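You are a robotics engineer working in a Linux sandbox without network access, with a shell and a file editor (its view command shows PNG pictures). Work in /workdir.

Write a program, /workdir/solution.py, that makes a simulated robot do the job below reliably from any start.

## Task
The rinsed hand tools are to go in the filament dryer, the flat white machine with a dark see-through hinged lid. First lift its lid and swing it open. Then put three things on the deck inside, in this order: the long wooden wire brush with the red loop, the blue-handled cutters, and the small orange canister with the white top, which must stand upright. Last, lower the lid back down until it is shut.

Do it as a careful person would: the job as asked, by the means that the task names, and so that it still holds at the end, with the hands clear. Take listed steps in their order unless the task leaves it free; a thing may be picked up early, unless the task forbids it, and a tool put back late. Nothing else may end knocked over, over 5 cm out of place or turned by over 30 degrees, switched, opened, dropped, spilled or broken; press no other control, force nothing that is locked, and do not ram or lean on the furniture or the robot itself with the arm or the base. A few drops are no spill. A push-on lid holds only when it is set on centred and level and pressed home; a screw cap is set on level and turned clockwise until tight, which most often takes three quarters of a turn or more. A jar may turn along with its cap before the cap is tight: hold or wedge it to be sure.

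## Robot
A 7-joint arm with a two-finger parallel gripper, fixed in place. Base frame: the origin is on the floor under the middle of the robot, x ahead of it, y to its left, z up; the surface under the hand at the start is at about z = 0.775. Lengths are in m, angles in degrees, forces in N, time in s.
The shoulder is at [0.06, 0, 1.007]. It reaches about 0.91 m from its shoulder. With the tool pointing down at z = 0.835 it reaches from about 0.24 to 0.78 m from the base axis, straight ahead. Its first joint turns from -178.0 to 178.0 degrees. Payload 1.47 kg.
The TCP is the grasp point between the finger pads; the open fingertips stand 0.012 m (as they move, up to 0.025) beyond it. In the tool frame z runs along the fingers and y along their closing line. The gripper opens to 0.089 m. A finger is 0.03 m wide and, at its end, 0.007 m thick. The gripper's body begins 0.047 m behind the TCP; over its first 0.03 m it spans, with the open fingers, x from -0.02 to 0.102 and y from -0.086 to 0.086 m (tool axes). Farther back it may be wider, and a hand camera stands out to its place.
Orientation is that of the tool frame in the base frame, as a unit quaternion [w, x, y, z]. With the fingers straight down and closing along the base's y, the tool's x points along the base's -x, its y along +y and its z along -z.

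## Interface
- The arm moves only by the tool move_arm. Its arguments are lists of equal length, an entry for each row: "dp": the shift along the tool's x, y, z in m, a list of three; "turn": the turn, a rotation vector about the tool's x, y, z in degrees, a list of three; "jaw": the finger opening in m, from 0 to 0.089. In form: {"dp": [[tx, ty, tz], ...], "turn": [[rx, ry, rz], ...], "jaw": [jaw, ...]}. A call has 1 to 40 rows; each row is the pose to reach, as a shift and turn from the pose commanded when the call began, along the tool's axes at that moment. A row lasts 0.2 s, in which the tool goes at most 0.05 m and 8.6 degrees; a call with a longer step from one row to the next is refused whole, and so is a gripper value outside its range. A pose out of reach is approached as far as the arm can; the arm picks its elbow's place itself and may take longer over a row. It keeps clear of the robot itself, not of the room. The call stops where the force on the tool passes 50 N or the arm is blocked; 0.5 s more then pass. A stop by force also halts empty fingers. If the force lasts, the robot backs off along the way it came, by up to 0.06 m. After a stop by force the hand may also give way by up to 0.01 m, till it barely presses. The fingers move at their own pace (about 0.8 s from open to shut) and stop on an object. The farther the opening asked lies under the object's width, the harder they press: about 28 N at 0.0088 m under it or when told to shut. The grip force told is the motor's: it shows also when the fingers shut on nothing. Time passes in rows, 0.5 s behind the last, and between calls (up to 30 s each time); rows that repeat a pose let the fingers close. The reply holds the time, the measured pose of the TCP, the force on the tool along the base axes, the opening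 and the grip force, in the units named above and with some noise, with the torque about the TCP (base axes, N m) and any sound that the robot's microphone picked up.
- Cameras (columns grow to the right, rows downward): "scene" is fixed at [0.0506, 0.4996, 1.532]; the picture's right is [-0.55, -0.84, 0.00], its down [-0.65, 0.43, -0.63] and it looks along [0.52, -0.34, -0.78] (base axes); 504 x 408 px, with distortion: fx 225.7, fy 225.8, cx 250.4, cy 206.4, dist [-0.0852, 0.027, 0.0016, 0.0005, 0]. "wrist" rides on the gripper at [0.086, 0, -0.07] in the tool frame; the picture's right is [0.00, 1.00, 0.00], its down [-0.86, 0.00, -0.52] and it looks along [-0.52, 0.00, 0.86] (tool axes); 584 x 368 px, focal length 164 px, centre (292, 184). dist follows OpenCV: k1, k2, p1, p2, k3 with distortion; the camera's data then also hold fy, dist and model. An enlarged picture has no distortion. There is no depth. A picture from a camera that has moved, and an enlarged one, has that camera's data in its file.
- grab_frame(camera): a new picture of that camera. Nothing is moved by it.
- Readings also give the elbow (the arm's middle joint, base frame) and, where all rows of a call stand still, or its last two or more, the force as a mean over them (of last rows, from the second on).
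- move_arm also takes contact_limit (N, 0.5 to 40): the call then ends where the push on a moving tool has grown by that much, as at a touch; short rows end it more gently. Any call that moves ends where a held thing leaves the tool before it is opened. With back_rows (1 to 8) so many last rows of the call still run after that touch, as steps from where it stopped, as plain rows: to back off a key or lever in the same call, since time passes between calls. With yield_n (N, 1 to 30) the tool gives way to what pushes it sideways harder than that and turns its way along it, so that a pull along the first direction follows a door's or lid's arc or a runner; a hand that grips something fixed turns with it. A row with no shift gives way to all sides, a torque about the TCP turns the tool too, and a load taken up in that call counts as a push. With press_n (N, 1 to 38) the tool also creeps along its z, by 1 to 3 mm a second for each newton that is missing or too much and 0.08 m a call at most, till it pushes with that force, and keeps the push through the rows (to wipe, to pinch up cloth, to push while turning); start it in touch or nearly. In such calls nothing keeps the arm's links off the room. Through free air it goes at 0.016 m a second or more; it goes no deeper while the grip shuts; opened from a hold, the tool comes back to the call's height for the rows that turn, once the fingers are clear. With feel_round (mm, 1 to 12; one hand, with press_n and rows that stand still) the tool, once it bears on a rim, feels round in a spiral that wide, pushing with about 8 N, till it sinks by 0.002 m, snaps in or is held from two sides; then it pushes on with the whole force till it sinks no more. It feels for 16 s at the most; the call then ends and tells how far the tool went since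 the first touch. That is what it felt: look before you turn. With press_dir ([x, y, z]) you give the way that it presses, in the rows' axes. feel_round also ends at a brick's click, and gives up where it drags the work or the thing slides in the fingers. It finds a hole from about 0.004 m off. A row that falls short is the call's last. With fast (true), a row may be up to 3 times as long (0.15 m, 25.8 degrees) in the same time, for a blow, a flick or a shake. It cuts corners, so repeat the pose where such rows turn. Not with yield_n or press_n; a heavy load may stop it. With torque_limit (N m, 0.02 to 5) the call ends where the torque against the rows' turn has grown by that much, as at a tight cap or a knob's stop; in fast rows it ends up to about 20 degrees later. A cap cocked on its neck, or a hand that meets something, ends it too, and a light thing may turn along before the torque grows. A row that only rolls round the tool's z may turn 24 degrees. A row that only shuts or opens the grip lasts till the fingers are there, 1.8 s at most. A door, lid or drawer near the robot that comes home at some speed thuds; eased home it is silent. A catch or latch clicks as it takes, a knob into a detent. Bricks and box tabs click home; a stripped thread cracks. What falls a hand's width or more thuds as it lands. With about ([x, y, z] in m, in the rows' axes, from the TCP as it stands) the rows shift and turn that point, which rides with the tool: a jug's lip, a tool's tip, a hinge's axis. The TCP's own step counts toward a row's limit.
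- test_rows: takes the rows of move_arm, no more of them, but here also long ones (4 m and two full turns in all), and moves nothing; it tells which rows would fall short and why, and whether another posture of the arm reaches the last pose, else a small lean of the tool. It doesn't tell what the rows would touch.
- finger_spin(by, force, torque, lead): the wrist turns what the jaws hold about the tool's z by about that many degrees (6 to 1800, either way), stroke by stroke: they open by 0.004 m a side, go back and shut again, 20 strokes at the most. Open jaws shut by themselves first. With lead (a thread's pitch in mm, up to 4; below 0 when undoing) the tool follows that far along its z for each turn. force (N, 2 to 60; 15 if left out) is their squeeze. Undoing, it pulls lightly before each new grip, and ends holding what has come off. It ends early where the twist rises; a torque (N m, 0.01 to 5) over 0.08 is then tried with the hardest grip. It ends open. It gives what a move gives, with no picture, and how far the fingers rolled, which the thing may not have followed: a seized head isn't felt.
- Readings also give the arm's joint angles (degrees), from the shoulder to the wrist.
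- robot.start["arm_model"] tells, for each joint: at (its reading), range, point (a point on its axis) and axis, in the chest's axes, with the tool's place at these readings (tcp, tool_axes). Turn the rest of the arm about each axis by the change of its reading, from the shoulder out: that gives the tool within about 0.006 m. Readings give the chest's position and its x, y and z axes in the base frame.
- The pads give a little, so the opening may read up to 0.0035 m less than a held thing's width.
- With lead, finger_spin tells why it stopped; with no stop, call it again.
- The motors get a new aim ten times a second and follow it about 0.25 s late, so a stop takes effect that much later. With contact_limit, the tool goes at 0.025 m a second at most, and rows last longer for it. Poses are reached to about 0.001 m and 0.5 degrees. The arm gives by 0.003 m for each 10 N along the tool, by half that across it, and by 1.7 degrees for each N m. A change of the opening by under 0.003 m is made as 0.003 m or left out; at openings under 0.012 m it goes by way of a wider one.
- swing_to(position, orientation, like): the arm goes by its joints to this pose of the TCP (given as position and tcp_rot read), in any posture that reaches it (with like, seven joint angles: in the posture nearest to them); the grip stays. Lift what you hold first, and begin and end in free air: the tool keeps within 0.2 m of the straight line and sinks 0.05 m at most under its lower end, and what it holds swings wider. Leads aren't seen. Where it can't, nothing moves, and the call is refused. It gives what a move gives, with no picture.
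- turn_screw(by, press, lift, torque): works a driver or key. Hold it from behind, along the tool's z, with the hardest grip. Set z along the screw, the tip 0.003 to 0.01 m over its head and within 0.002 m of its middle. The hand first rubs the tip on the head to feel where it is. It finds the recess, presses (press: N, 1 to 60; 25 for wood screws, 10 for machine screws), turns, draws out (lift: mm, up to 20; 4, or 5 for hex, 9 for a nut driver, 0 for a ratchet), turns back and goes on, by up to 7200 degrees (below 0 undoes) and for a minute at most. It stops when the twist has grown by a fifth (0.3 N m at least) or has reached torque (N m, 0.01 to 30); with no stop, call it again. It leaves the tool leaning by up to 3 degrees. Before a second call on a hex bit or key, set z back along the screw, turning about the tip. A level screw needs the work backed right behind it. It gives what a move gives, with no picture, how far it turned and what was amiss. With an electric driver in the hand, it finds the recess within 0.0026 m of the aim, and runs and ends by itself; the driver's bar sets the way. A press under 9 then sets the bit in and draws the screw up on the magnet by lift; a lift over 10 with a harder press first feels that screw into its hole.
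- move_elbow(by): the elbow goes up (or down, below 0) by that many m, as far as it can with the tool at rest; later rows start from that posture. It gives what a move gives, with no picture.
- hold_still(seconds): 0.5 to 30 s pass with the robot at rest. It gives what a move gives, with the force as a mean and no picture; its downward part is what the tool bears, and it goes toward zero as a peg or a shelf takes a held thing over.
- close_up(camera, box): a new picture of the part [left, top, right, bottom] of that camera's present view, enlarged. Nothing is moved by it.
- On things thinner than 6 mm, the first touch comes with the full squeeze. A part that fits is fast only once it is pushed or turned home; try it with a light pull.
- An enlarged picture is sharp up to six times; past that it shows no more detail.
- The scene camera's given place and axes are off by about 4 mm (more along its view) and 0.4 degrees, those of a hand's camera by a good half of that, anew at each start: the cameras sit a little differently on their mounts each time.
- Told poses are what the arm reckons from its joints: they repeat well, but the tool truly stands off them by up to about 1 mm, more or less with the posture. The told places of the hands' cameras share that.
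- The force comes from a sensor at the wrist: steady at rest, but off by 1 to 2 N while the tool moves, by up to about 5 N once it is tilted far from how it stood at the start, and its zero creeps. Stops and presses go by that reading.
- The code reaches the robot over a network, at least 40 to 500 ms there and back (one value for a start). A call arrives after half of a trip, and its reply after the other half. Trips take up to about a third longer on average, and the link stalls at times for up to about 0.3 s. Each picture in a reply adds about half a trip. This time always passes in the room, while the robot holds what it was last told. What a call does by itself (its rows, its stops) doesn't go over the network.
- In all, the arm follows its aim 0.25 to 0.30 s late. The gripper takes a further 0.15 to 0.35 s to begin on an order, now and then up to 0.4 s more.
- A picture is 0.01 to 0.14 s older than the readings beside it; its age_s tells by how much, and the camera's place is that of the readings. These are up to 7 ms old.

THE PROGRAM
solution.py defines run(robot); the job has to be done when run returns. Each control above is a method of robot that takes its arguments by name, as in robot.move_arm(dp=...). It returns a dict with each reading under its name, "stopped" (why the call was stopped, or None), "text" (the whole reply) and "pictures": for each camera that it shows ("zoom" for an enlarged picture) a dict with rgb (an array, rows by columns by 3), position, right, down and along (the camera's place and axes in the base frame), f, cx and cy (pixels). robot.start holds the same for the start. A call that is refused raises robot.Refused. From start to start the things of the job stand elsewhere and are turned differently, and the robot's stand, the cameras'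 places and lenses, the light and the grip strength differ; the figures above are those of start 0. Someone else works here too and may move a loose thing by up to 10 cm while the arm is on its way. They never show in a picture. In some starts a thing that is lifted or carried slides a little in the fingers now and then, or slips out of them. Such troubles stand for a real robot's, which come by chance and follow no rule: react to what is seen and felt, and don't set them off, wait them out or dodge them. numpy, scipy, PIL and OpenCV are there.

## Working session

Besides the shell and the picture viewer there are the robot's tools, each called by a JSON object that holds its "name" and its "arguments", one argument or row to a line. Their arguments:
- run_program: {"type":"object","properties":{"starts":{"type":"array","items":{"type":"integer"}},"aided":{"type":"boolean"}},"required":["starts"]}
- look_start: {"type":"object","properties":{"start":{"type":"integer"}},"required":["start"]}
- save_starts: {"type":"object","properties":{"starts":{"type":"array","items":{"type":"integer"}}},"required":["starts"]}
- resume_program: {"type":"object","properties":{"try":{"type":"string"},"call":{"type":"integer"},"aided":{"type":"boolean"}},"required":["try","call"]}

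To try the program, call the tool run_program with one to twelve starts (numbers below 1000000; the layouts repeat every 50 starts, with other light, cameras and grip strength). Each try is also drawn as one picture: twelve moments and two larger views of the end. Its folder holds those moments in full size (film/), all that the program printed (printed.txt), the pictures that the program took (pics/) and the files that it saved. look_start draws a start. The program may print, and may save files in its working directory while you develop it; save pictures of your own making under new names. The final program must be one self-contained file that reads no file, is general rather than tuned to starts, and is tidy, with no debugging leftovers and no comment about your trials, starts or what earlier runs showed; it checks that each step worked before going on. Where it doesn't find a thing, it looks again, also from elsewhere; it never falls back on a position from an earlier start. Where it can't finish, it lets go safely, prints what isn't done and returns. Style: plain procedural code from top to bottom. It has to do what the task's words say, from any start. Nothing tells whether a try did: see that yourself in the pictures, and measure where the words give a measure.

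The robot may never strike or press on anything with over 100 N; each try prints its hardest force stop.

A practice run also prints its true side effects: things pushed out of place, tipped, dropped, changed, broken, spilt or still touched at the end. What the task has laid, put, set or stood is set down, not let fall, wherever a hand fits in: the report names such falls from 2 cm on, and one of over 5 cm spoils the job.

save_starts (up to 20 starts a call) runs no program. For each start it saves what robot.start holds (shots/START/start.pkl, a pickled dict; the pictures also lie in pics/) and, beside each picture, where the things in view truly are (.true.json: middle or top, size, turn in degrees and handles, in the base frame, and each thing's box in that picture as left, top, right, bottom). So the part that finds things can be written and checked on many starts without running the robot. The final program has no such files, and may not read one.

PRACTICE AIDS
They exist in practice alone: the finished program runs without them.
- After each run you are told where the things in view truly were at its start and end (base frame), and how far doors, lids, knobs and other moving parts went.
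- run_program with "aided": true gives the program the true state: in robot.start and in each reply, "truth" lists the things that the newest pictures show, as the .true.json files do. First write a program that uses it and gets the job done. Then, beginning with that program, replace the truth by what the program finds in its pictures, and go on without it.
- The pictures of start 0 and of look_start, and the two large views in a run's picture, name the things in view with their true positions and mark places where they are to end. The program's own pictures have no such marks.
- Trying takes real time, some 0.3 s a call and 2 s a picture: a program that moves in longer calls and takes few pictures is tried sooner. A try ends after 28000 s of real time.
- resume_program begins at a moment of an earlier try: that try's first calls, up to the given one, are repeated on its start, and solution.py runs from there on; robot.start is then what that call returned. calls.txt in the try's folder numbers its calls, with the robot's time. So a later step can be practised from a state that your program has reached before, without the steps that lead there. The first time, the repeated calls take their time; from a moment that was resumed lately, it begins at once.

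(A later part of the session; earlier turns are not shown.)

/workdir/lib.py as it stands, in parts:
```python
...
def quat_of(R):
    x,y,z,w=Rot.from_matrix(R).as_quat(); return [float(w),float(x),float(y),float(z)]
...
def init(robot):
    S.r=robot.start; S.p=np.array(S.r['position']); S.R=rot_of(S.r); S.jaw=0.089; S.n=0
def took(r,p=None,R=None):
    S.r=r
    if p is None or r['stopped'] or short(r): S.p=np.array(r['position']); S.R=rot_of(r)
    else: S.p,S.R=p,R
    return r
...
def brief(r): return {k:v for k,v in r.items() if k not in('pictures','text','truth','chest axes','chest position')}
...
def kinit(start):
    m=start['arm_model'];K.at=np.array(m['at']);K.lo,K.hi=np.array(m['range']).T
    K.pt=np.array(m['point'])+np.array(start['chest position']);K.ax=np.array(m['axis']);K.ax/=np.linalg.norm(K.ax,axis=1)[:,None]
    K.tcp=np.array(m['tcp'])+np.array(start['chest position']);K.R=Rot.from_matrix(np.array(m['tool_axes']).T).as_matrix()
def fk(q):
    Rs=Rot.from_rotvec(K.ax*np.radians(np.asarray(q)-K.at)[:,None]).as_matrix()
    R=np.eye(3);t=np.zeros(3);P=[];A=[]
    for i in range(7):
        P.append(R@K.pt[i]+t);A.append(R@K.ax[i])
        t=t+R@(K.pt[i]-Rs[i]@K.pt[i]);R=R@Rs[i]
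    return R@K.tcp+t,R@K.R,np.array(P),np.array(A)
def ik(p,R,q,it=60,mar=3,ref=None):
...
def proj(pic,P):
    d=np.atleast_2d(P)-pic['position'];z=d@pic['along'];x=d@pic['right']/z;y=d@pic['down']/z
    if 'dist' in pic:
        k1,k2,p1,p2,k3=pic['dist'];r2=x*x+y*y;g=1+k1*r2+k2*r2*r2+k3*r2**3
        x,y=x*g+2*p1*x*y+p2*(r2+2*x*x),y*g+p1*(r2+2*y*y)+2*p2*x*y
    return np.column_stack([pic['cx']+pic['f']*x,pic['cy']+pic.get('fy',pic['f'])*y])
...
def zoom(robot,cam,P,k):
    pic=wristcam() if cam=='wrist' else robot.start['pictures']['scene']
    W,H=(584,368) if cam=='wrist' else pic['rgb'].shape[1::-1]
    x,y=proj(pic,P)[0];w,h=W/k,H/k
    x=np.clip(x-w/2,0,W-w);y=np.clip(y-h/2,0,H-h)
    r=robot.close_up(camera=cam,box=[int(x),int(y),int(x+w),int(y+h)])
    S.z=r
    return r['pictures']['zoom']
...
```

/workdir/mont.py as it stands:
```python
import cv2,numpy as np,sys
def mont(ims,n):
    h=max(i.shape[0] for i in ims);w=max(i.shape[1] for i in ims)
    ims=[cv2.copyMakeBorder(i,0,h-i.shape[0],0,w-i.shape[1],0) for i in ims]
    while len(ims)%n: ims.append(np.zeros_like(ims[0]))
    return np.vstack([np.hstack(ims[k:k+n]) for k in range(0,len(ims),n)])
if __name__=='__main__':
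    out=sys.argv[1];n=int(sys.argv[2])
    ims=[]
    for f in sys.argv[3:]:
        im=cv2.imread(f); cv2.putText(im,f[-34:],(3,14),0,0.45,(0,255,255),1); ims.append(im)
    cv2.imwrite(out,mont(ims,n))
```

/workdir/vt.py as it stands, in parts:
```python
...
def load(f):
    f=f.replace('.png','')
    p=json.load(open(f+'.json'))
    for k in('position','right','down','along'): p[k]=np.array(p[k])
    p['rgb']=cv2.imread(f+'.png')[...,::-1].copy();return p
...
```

```bash
cd /workdir; cut -c1-330 runs/006_start10/printed.txt; grep -o "{'name': 'filament dryer deck[^}]*}" runs/006_start10/printed.txt | head -1; python3 mont.py v/m1.png 3 $(ls runs/006_start10/pics/*.png | grep -v 000_)
```

```text
swing [-2.52442131e+01  1.70926167e+01  0.00000000e+00  8.15436018e+01
  1.88008730e-03  8.13539390e+01  6.47556199e+01]
above t 2.3 p [0.5696, -0.2398, 1.0502] F [0.2, 0.1, -0.2] T [-0.03, 0.03, 0.01] w 0.0889 0.1 q [-23.2, 17.4, -2.4, 81.1, 0.4, 81.7, 64.3] None [] -0.0
near t 4.1 p [0.5688, -0.2398, 0.9399] F [0.0, 0.0, 0.1] T [-0.01, 0.0, 0.0] w 0.0261 0.2 q [-22.7, 19.0, -2.8, 97.0, 0.8, 64.1, 64.2] None [] -0.0
at t 6.9 p [0.5687, -0.24, 0.8946] F [-0.2, 0.2, 0.1] T [-0.04, -0.03, 0.0] w 0.0261 0.0 q [-22.6, 21.6, -3.0, 100.9, 1.1, 57.6, 64.0] None [] -0.0
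grip t 8.6 p [0.5695, -0.2399, 0.895] F [2.5, -0.7, -0.2] T [-0.08, -0.06, -0.04] w 0.0117 28.3 q [-22.5, 21.6, -3.0, 100.8, 1.0, 57.7, 64.0] None [] 0.0
10 t 10.1 p [0.5544, -0.2399, 0.9441] F [3.7, -1.1, -0.2] T [-0.01, -0.09, -0.02] w 0.0117 27.9 q [-23.2, 15.1, -3.4, 102.1, 1.9, 61.3, 62.6] None [] 10.0
20 t 11.4 p [0.5315, -0.24, 0.9898] F [3.6, -0.8, 0.6] T [0.01, -0.18, -0.04] w 0.0113 27.8 q [-23.9, 8.3, -4.1, 103.7, 2.5, 65.1, 61.1] None [] 19.9
30 t 12.7 p [0.5008, -0.2401, 1.0305] F [4.0, -0.8, 1.3] T [-0.09, -0.2, 0.01] w 0.0117 27.3 q [-24.6, 0.9, -5.0, 106.5, 2.6, 68.3, 59.5] None [] 29.9
{'name': 'filament dryer lid', 'centre': [0.371, -0.24, 0.947], 'handles': [[0.501, -0.24, 1.021]], 'moves': 'turns', 'axis': [0.0, -1.0, 0.0], 'pivot': [0.284, -0.24, 0.827], 'now': 29.9, 'shut_open': [0.0, 100.0]}
40 t 14.3 p [0.4631, -0.2401, 1.0652] F [3.7, -1.0, 2.0] T [0.03, -0.13, -0.01] w 0.0117 28.1 q [-25.6, -6.6, -6.3, 109.4, 2.7, 71.7, 57.3] None [] 40.0
50 t 15.6 p [0.4206, -0.24, 1.0924] F [2.2, -1.3, 2.8] T [-0.09, -0.16, -0.02] w 0.0113 27.9 q [-26.8, -14.2, -8.1, 112.8, 2.6, 74.9, 54.7] None [] 50.0
60 t 16.8 p [0.3735, -0.2402, 1.1115] F [1.1, -0.7, 2.0] T [-0.06, -0.13, -0.02] w 0.0117 27.7 q [-31.1, -21.8, -7.9, 116.6, 3.0, 77.9, 50.8] None [] 60.0
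70 t 18.1 p [0.3236, -0.2401, 1.1227] F [0.5, -0.6, -0.3] T [-0.04, -0.15, -0.01] w 0.0117 27.5 q [-32.7, -29.7, -10.5, 120.8, 1.8, 80.5, 47.6] None [] 70.1
{'name': 'filament dryer lid', 'centre': [0.273, -0.24, 0.975], 'handles': [[0.325, -0.24, 1.115]], 'moves': 'turns', 'axis': [0.0, -1.0, 0.0], 'pivot': [0.284, -0.24, 0.827], 'now': 70.1, 'shut_open': [0.0, 100.0]}
80 t 19.6 p [0.2722, -0.24, 1.1271] F [1.4, -1.0, 3.3] T [0.0, -0.07, -0.06] w 0.0117 27.8 q [-34.6, -37.2, -13.9, 124.8, 0.6, 83.2, 43.6] None [] 80.7
90 t 20.9 p [0.2223, -0.241, 1.1249] F [2.3, -1.8, 9.2] T [0.15, -0.17, -0.09] w 0.0113 27.7 q [-37.0, -44.1, -17.7, 128.4, -1.4, 85.4, 39.4] None [] 91.9
100 t 22.2 p [0.1854, -0.2406, 1.1092] F [10.2, -3.7, 1.5] T [-0.02, 0.13, -0.65] w 0.0121 25.7 q [-39.2, -49.4, -20.8, 132.8, -3.7, 85.9, 36.0] None [] 100.0
{'name': 'filament dryer lid', 'centre': [0.203, -0.241, 0.965], 'handles': [[0.183, -0.246, 1.113]], 'moves': 'turns', 'axis': [-0.02, -1.0, -0.03], 'pivot': [0.282, -0.238, 0.839], 'now': 100.0, 'shut_open': [0.0, 100.0]}
open t 25.1 p [0.1852, -0.2396, 1.1106] F [0.1, 1.3, 2.7] T [0.04, 0.0, 0.0] w 0.0296 0.0 q [-39.6, -49.5, -20.3, 132.7, -3.6, 86.0, 36.9] None [] 99.5
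off t 26.2 p [0.1679, -0.2397, 1.166] F [0.2, 0.1, 0.3] T [-0.02, 0.04, 0.0] w 0.0296 0.2 q [-38.7, -47.1, -20.8, 121.4, -3.2, 94.9, 35.3] None [] 89.6
[{'name': 'filament dryer lid', 'centre': [0.223, -0.239, 0.971], 'handles': [[0.229, -0.239, 1.12]], 'moves': 'turns', 'axis': [-0.01, -1.0, 0.0], 'pivot': [0.28, -0.239, 0.833], 'now': 89.6, 'shut_open': [0.0, 100.0]}, {'name': 'brass brush', 'centre': [0.623, 0.244, 0.788], 'size': [0.041, 0.208, 0.022], 'yaw': 0.0, 'tilt': 5
look t 30.3 p [0.4346, -0.1801, 1.0003] F [0.4, -0.5, 0.3] T [0.06, 0.03, 0.01] w 0.0889 0.0 q [-26.3, -11.4, 0.6, 123.6, 0.1, 67.9, 64.4] None [] 89.6
[{'name': 'filament dryer lid', 'centre': [0.223, -0.239, 0.971], 'handles': [[0.229, -0.239, 1.12]], 'moves': 'turns', 'axis': [-0.01, -1.0, 0.0], 'pivot': [0.28, -0.239, 0.833], 'now': 89.6, 'shut_open': [0.0, 100.0]}, {'name': 'brass brush', 'centre': [0.623, 0.244, 0.788], 'size': [0.041, 0.208, 0.022], 'yaw': 0.0, 'tilt': 5
look t 33.8 p [0.5045, -0.24, 1.0003] F [-0.2, 0.1, 0.3] T [-0.04, -0.03, 0.01] w 0.0889 0.1 q [-24.7, 5.6, -3.8, 104.8, 0.4, 69.6, -28.9] None [] 89.6
look t 35.1 p [0.5045, -0.2404, 0.9202] F [-0.2, 0.2, 0.3] T [-0.05, -0.04, -0.01] w 0.0889 0.0 q [-24.6, 9.4, -4.0, 113.5, 0.8, 57.2, -29.0] None [] 89.6
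{'name': 'filament dryer deck', 'top': [0.411, -0.24, 0.83], 'size': [0.216, 0.216], 'yaw': 90.0}
```

View /workdir/v/m1.png

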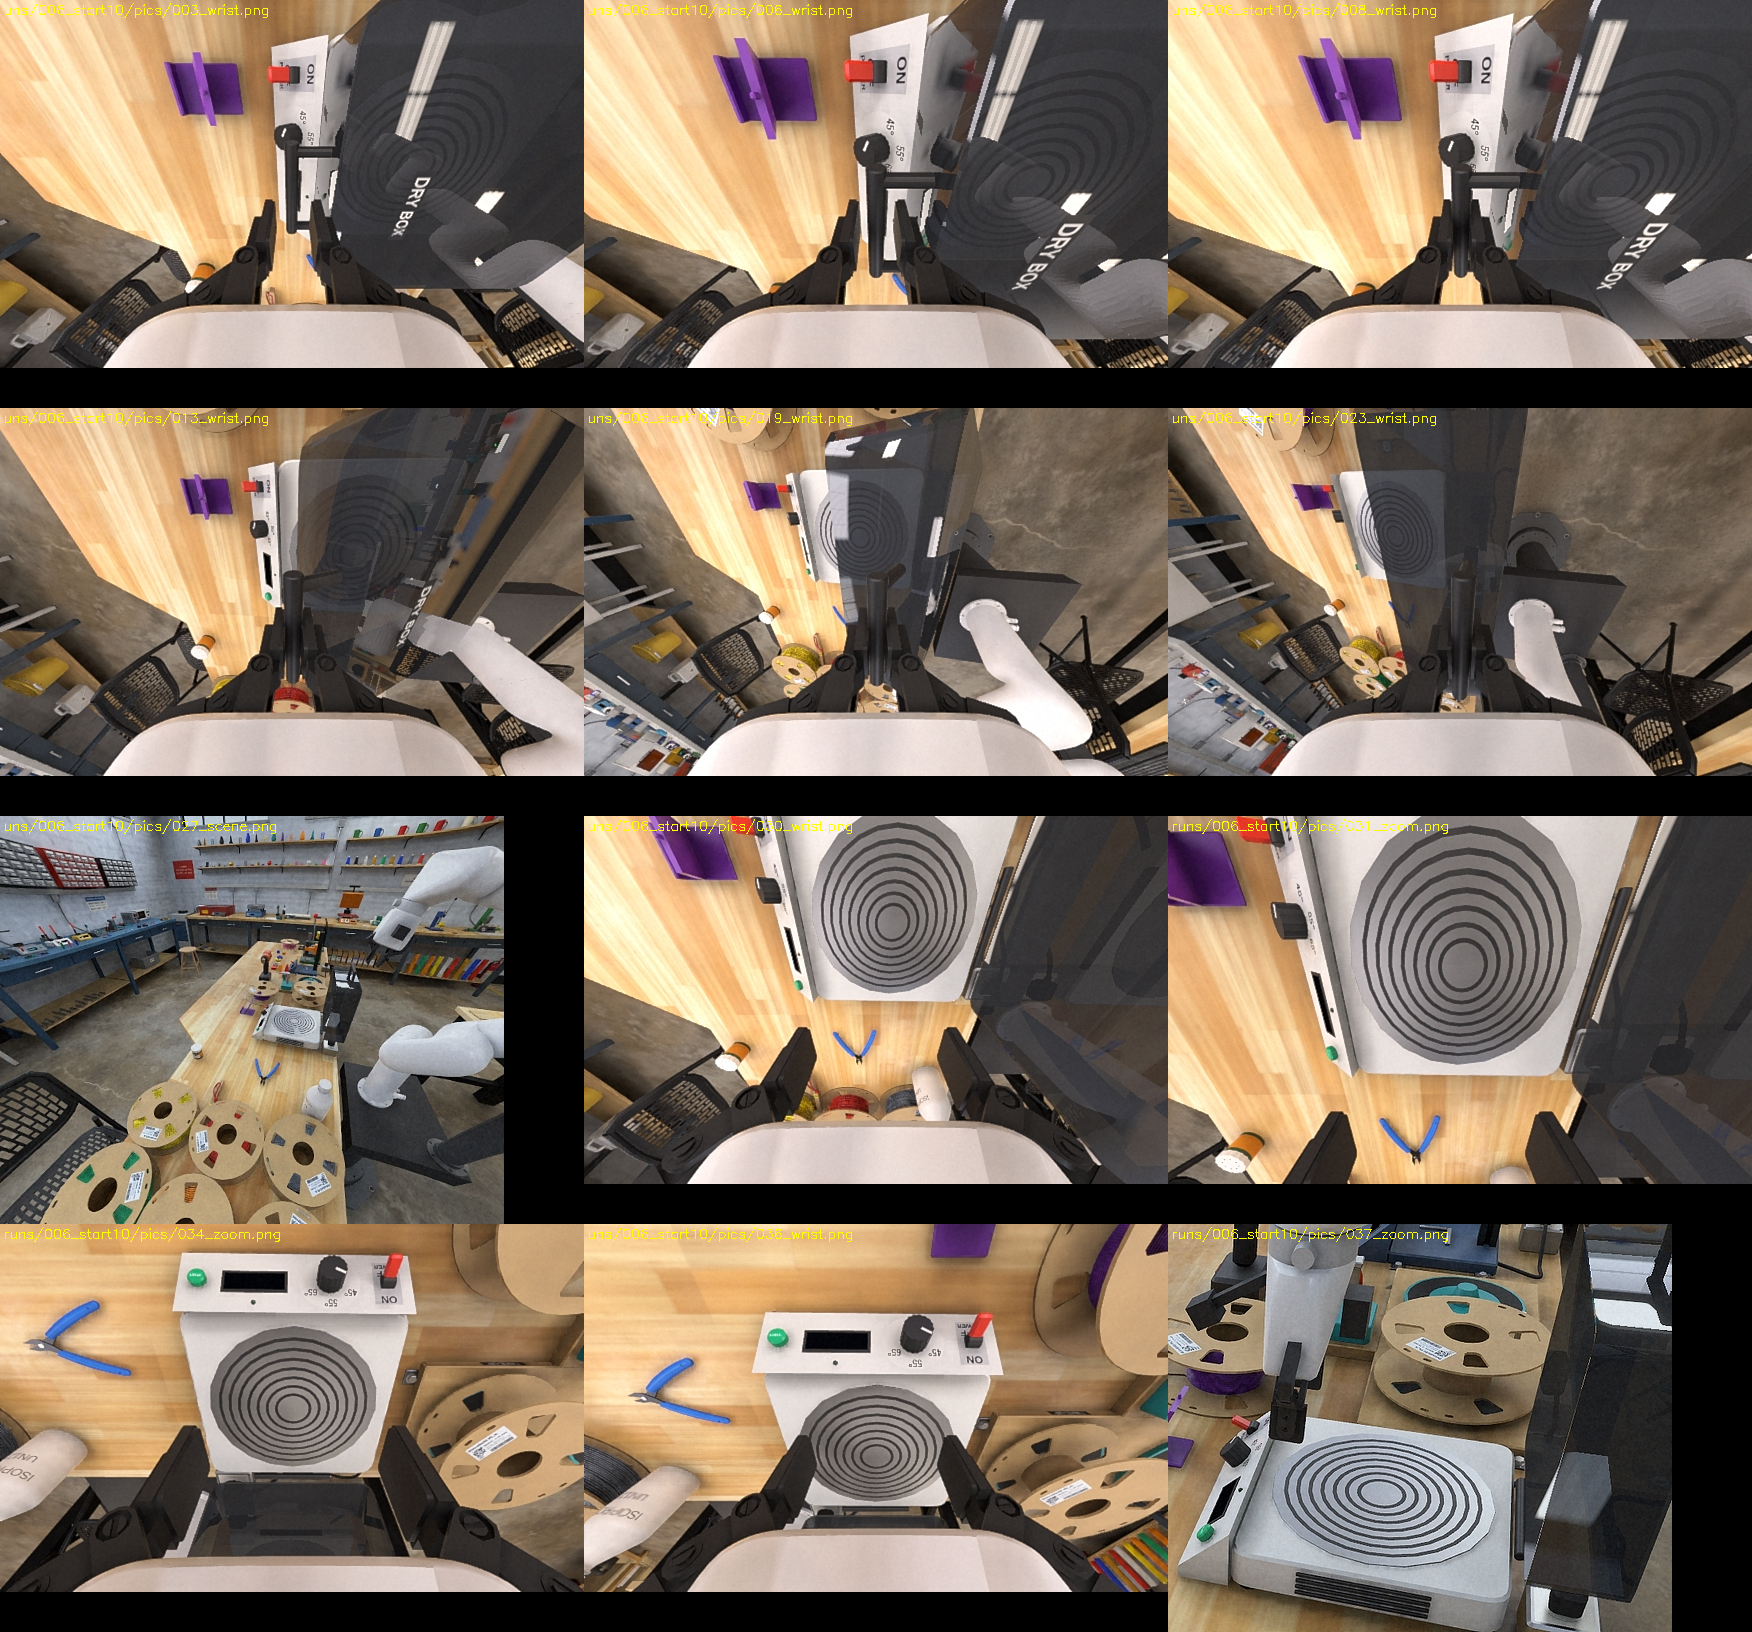

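```bash
cd /workdir; cat > t1.py <<'E'
from vt import *
import re,sys
s=pickle.load(open('shots/10/start.pkl','rb'));kinit(s)
def seq(f):
    t=open(f).read()
    return [np.array(eval(m)) for m in re.findall(r"(?: q |'joint angles': )(\[[^]]*\])",t)]
for f in('runs/006_start10/printed.txt','runs/005_start10/printed.txt'):
  Q=seq(f)
  for a,b in zip(Q,Q[1:]):
    pa,Ra,_,_=fk(a);pb,Rb,_,_=fk(b);w=Rot.from_matrix(Rb@Ra.T).as_rotvec();q=a.copy()
    for t in np.linspace(0,1,21)[1:]:
        q,ok=ik(pa+(pb-pa)*t,Rot.from_rotvec(w*t).as_matrix()@Ra,q,mar=0)
    print(b,np.round(q-b,1))
E
python3 t1.py
```

```text
[-22.7  19.   -2.8  97.    0.8  64.1  64.2] [-0.4 -0.   0.5  0.  -0.2  0.   0.1]
[-22.6  21.6  -3.  100.9   1.1  57.6  64. ] [-0.2 -0.   0.2 -0.  -0.1  0.   0.1]
[-22.5  21.6  -3.  100.8   1.   57.7  64. ] [-0. -0.  0.  0. -0. -0.  0.]
[-23.2  15.1  -3.4 102.1   1.9  61.3  62.6] [-0.2 -0.   0.2  0.  -0.1 -0.   0. ]
[-23.9   8.3  -4.1 103.7   2.5  65.1  61.1] [-0.2 -0.   0.2  0.  -0.  -0.   0. ]
[-24.6   0.9  -5.  106.5   2.6  68.3  59.5] [-0.2  0.   0.2  0.  -0.  -0.   0. ]
[-25.6  -6.6  -6.3 109.4   2.7  71.7  57.3] [-0.1  0.   0.1  0.   0.  -0.  -0. ]
[-26.8 -14.2  -8.1 112.8   2.6  74.9  54.7] [-0.1  0.   0.1  0.   0.   0.  -0. ]
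[-31.1 -21.8  -7.9 116.6   3.   77.9  50.8] [ 2.9 -0.2 -2.2  0.  -1.  -0.   0.9]
[-32.7 -29.7 -10.5 120.8   1.8  80.5  47.6] [-0.1  0.   0.1 -0.   0.   0.  -0. ]
[-34.6 -37.2 -13.9 124.8   0.6  83.2  43.6] [ 0.  0. -0.  0. -0. -0.  0.]
[-37.  -44.1 -17.7 128.4  -1.4  85.4  39.4] [ 0.1 -0.  -0.   0.  -0.   0.   0. ]
[-39.2 -49.4 -20.8 132.8  -3.7  85.9  36. ] [ 0. -0. -0. -0. -0.  0.  0.]
[-39.6 -49.5 -20.3 132.7  -3.6  86.   36.9] [ 0. -0. -0. -0. -0.  0.  0.]
[-38.7 -47.1 -20.8 121.4  -3.2  94.9  35.3] [ 0.1 -0.  -0.1  0.  -0.1  0.   0.1]
[-26.3 -11.4   0.6 123.6   0.1  67.9  64.4] [-4.1 -0.   3.8 -0.   0.8  0.  -0.7]
[-24.7   5.6  -3.8 104.8   0.4  69.6 -28.9] [-0.6 -0.   0.7  0.  -0.1 -0.   0.1]
[-24.6   9.4  -4.  113.5   0.8  57.2 -29. ] [-0.2 -0.   0.2  0.  -0.   0.   0. ]
[-12.5  -5.6  13.5 131.2   1.7  54.3  90.1] [ 0.  0. -0. -0. -0.  0.  0.]
[ -8.1  -5.5   9.2 131.1   1.1  54.3  10.4] [-0.6 -0.   0.6 -0.   0.1  0.  -0. ]
[  8.   24.8   9.6  92.3  -4.5  63.4 109. ] [-0.7  0.1  0.9 -0.  -0.4  0.   0.3]
[ 22.4  38.7  10.8  70.5  -7.2  71.3 123.4] [-0.6  0.   0.9  0.1 -0.6 -0.   0.3]
[ 77.1  34.8 -68.4 106.1  35.9  64.5 175.4] [ 0.3  0.5 -0.6 -0.1  0.6  0.3 -0.4]
[ 75.5  24.3 -80.2 121.2  28.8  57.8 159.9] [ 0.2  0.4 -0.3 -0.   0.5  0.2 -0.3]
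[  74.   107.  -116.5  121.2   85.9  106.8  175.2] [  4.7 -10.6   6.4   0.3  -6.9 -10.6  -0.2]
[  73.9  106.8 -116.5  121.    85.9  106.7  175.2] [-1.2  2.2 -1.5 -0.   1.5  2.3 -0.2]
```

```bash
cd /workdir; cat > e1.py <<'E'
def run(robot):
    init(robot);kinit(robot.start)
    out=[]
    for q in([-20,50,0,45,0,50,100],[-40,70,60,50,-40,60,60],[-25,10,0,90,0,90,-30]):
        p,R,P,A=fk(q)
        r=robot.swing_to(position=p.tolist(),orientation=quat_of(R),like=q);took(r);print(q,p,brief(r))
        for X,k in((P[3],2.2),(P[4],2.2)):
            out.append((zoom(robot,'scene',X,k),r['joint angles']))
    pickle.dump(out,open('arm.pkl','wb'))
E
cat lib.py e1.py > solution.py; python3 -c "
from vt import *
kinit(pickle.load(open('shots/10/start.pkl','rb')))
for q in([-20,50,0,45,0,50,100],[-40,70,60,50,-40,60,60],[-25,10,0,90,0,90,-30]): print(fk(q)[0],fk(q)[2][3])
"
```

```text
[ 0.8212 -0.277   1.0438] [ 0.3026 -0.0883  1.1551]
[ 0.8163 -0.1469  0.8838] [ 0.307  -0.1479  1.0825]
[ 0.4999 -0.2051  1.0469] [ 0.153  -0.0433  1.2864]
```

{"name": "run_program", "arguments": {
  "starts": [10],
  "aided": true
}}

```text
start 10: the program ran to its end; ended at 9 s after 9 calls; force stops 0; side effects: none; picture: runs/007_start10/film.png
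truly, at the start (base frame, m): filament dryer lid middle [0.42, -0.24, 0.888], turned to -0.0 degrees (shut 0.0, open 100.0); brass brush middle [0.623, 0.244, 0.788], turned 0.0 degrees; flush cutters middle [0.503, 0.057, 0.78], turned 3.0 degrees; spent desiccant canister middle [0.773, 0.051, 0.801], turned 158.0 degrees; filament dryer plug middle [0.24, -0.14, 0.83], turned -6.0 degrees
truly, at the end (base frame, m): filament dryer lid middle [0.42, -0.24, 0.888], turned to -0.0 degrees (shut 0.0, open 100.0); brass brush middle [0.623, 0.244, 0.788], turned 0.0 degrees; flush cutters middle [0.503, 0.057, 0.78], turned 3.0 degrees; spent desiccant canister middle [0.773, 0.051, 0.801], turned 158.0 degrees; filament dryer heat dial middle [0.573, -0.275, 0.824], turned to 0.0 degrees (shut 0.0, open 120.0); filament dryer start button middle [0.568, -0.142, 0.819], slid to -0.0 (shut 0.0, open 0.004); filament dryer middle [0.435, -0.24, 0.808], turned 90.0 degrees; filament dryer power switch middle [0.58, -0.334, 0.822], turned to -0.0 degrees (shut 0.0, open 44.0); untrimmed phone stand middle [0.67, -0.32, 0.815], turned 90.0 degrees; filament dryer plug middle [0.24, -0.14, 0.83], turned -6.0 degrees; flush cutters handle middle [0.453, 0.037, 0.78], turned to -0.0 degrees (shut 0.0, open 19.0); filament dryer cord middle [0.24, -0.287, 0.79]; purple filament spool middle [0.635, -0.505, 0.808], turned 0.0 degrees; empty spool middle [0.35, -0.534, 0.836], turned 10.0 degrees; isopropyl bottle cap middle [0.293, 0.162, 0.928], turned 91.0 degrees; winder take up turntable middle [0.35, -0.534, 0.8], turned to -0.0 degrees (shut 0.0, open 360.0)
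truly, parts that move: filament dryer lid turns from 0 (shut) to 100 (open) degrees: -0 at the start, -0 to -0 on the way, -0 at the end; filament dryer heat dial turns from 0 (shut) to 120 (open) degrees: 0 at the start, 0 to 0 on the way, 0 at the end; filament dryer power switch turns from 0 (shut) to 44 (open) degrees: -0 at the start, -0 to -0 on the way, -0 at the end; filament dryer start button slides from 0 (shut) to 4 (open) mm: -0 at the start, -0 to -0 on the way, -0 at the end; flush cutters handle turns from 0 (shut) to 19 (open) degrees: -0 at the start, -0 to -0 on the way, -0 at the end; winder take up turntable turns from 0 (shut) to 360 (open) degrees: -0 at the start, -0 to -0 on the way, -0 at the end
[-20, 50, 0, 45, 0, 50, 100] [ 0.82115153 -0.27704911  1.04381133] {'stopped': None, 'clock': 2.3, 'position': [0.821, -0.2767, 1.0447], 'tcp_rot': [0.193, -0.477, 0.827, -0.228], 'wrist_force': [0.2, 0.3, 0.0], 'ft_torque': [-0.05, 0.01, -0.01], 'gripper_width': 0.0889, 'finger_force': 0.1, 'joint angles': [-21.0, 50.5, 2.4, 43.8, -2.1, 51.0, 100.8], 'elbow': [0.3032, -0.0911, 1.1529]}
[-40, 70, 60, 50, -40, 60, 60] [ 0.8162762  -0.14687469  0.88377616] {'stopped': None, 'clock': 4.9, 'position': [0.8159, -0.1466, 0.8841], 'tcp_rot': [-0.204, 0.83, -0.51, 0.097], 'wrist_force': [0.2, -0.1, -0.3], 'ft_torque': [0.03, 0.03, 0.01], 'gripper_width': 0.0889, 'finger_force': 0.2, 'joint angles': [-40.3, 70.4, 61.2, 50.1, -41.4, 60.4, 60.6], 'elbow': [0.307, -0.1489, 1.0821]}
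[-25, 10, 0, 90, 0, 90, -30] [ 0.49989016 -0.20506168  1.04690864] {'stopped': None, 'clock': 8.0, 'position': [0.4998, -0.2056, 1.0468], 'tcp_rot': [-0.042, 0.995, 0.044, -0.077], 'wrist_force': [0.2, 0.0, 0.2], 'ft_torque': [0.01, 0.04, 0.01], 'gripper_width': 0.0889, 'finger_force': 0.3, 'joint angles': [-24.9, 10.1, -0.2, 90.0, 0.2, 90.0, -30.3], 'elbow': [0.1532, -0.0441, 1.286]}
```

```bash
cd /workdir; cat > t2.py <<'E'
from vt import *
kinit(pickle.load(open('shots/10/start.pkl','rb')))
def spheres(q):
    p,R,P,A=fk(q);out=[]
    def seg(a,b,ra,rb,n):
        for t in np.linspace(0,1,n): out.append((a+(b-a)*t,ra+(rb-ra)*t))
    seg(P[1],P[3],.06,.06,6)
    C=P[4]-.3425*A[4]
    seg(P[3],C+.08*A[4],.06,.05,3)
    seg(C+.12*A[4],P[4],.05,.05,5)
    T=lambda *a:p+R@np.array(a)
    seg(T(0,0,-.247),T(0,0,-.15),.045,.045,3)
    seg(T(0,-.022,-.075),T(0,.022,-.075),.03,.03,2)
    seg(T(0,-.015,-.12),T(0,.015,-.12),.035,.035,2)
    out.append((T(.09,0,-.08),.022));out.append((T(-.045,0,-.10),.022))
    return out
ims=[]
for pic,q in pickle.load(open('runs/007_start10/arm.pkl','rb')):
    im=pic['rgb'][...,::-1].copy()
    for c,r in spheres(q):
        d=c-pic['position'];L=np.linalg.norm(d);d/=L;a=np.cross(d,[0,0,1]);a/=np.linalg.norm(a);b=np.cross(d,a);t=np.linspace(0,6.3,30)[:,None]
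        cv2.polylines(im,[proj(pic,c+r*(a*np.cos(t)+b*np.sin(t))).astype(np.int32)],True,(0,0,255),1)
    ims.append(im)
cv2.imwrite('v/m1.png',mont(ims,3))
E
python3 t2.py
```

```text
(no output)
```

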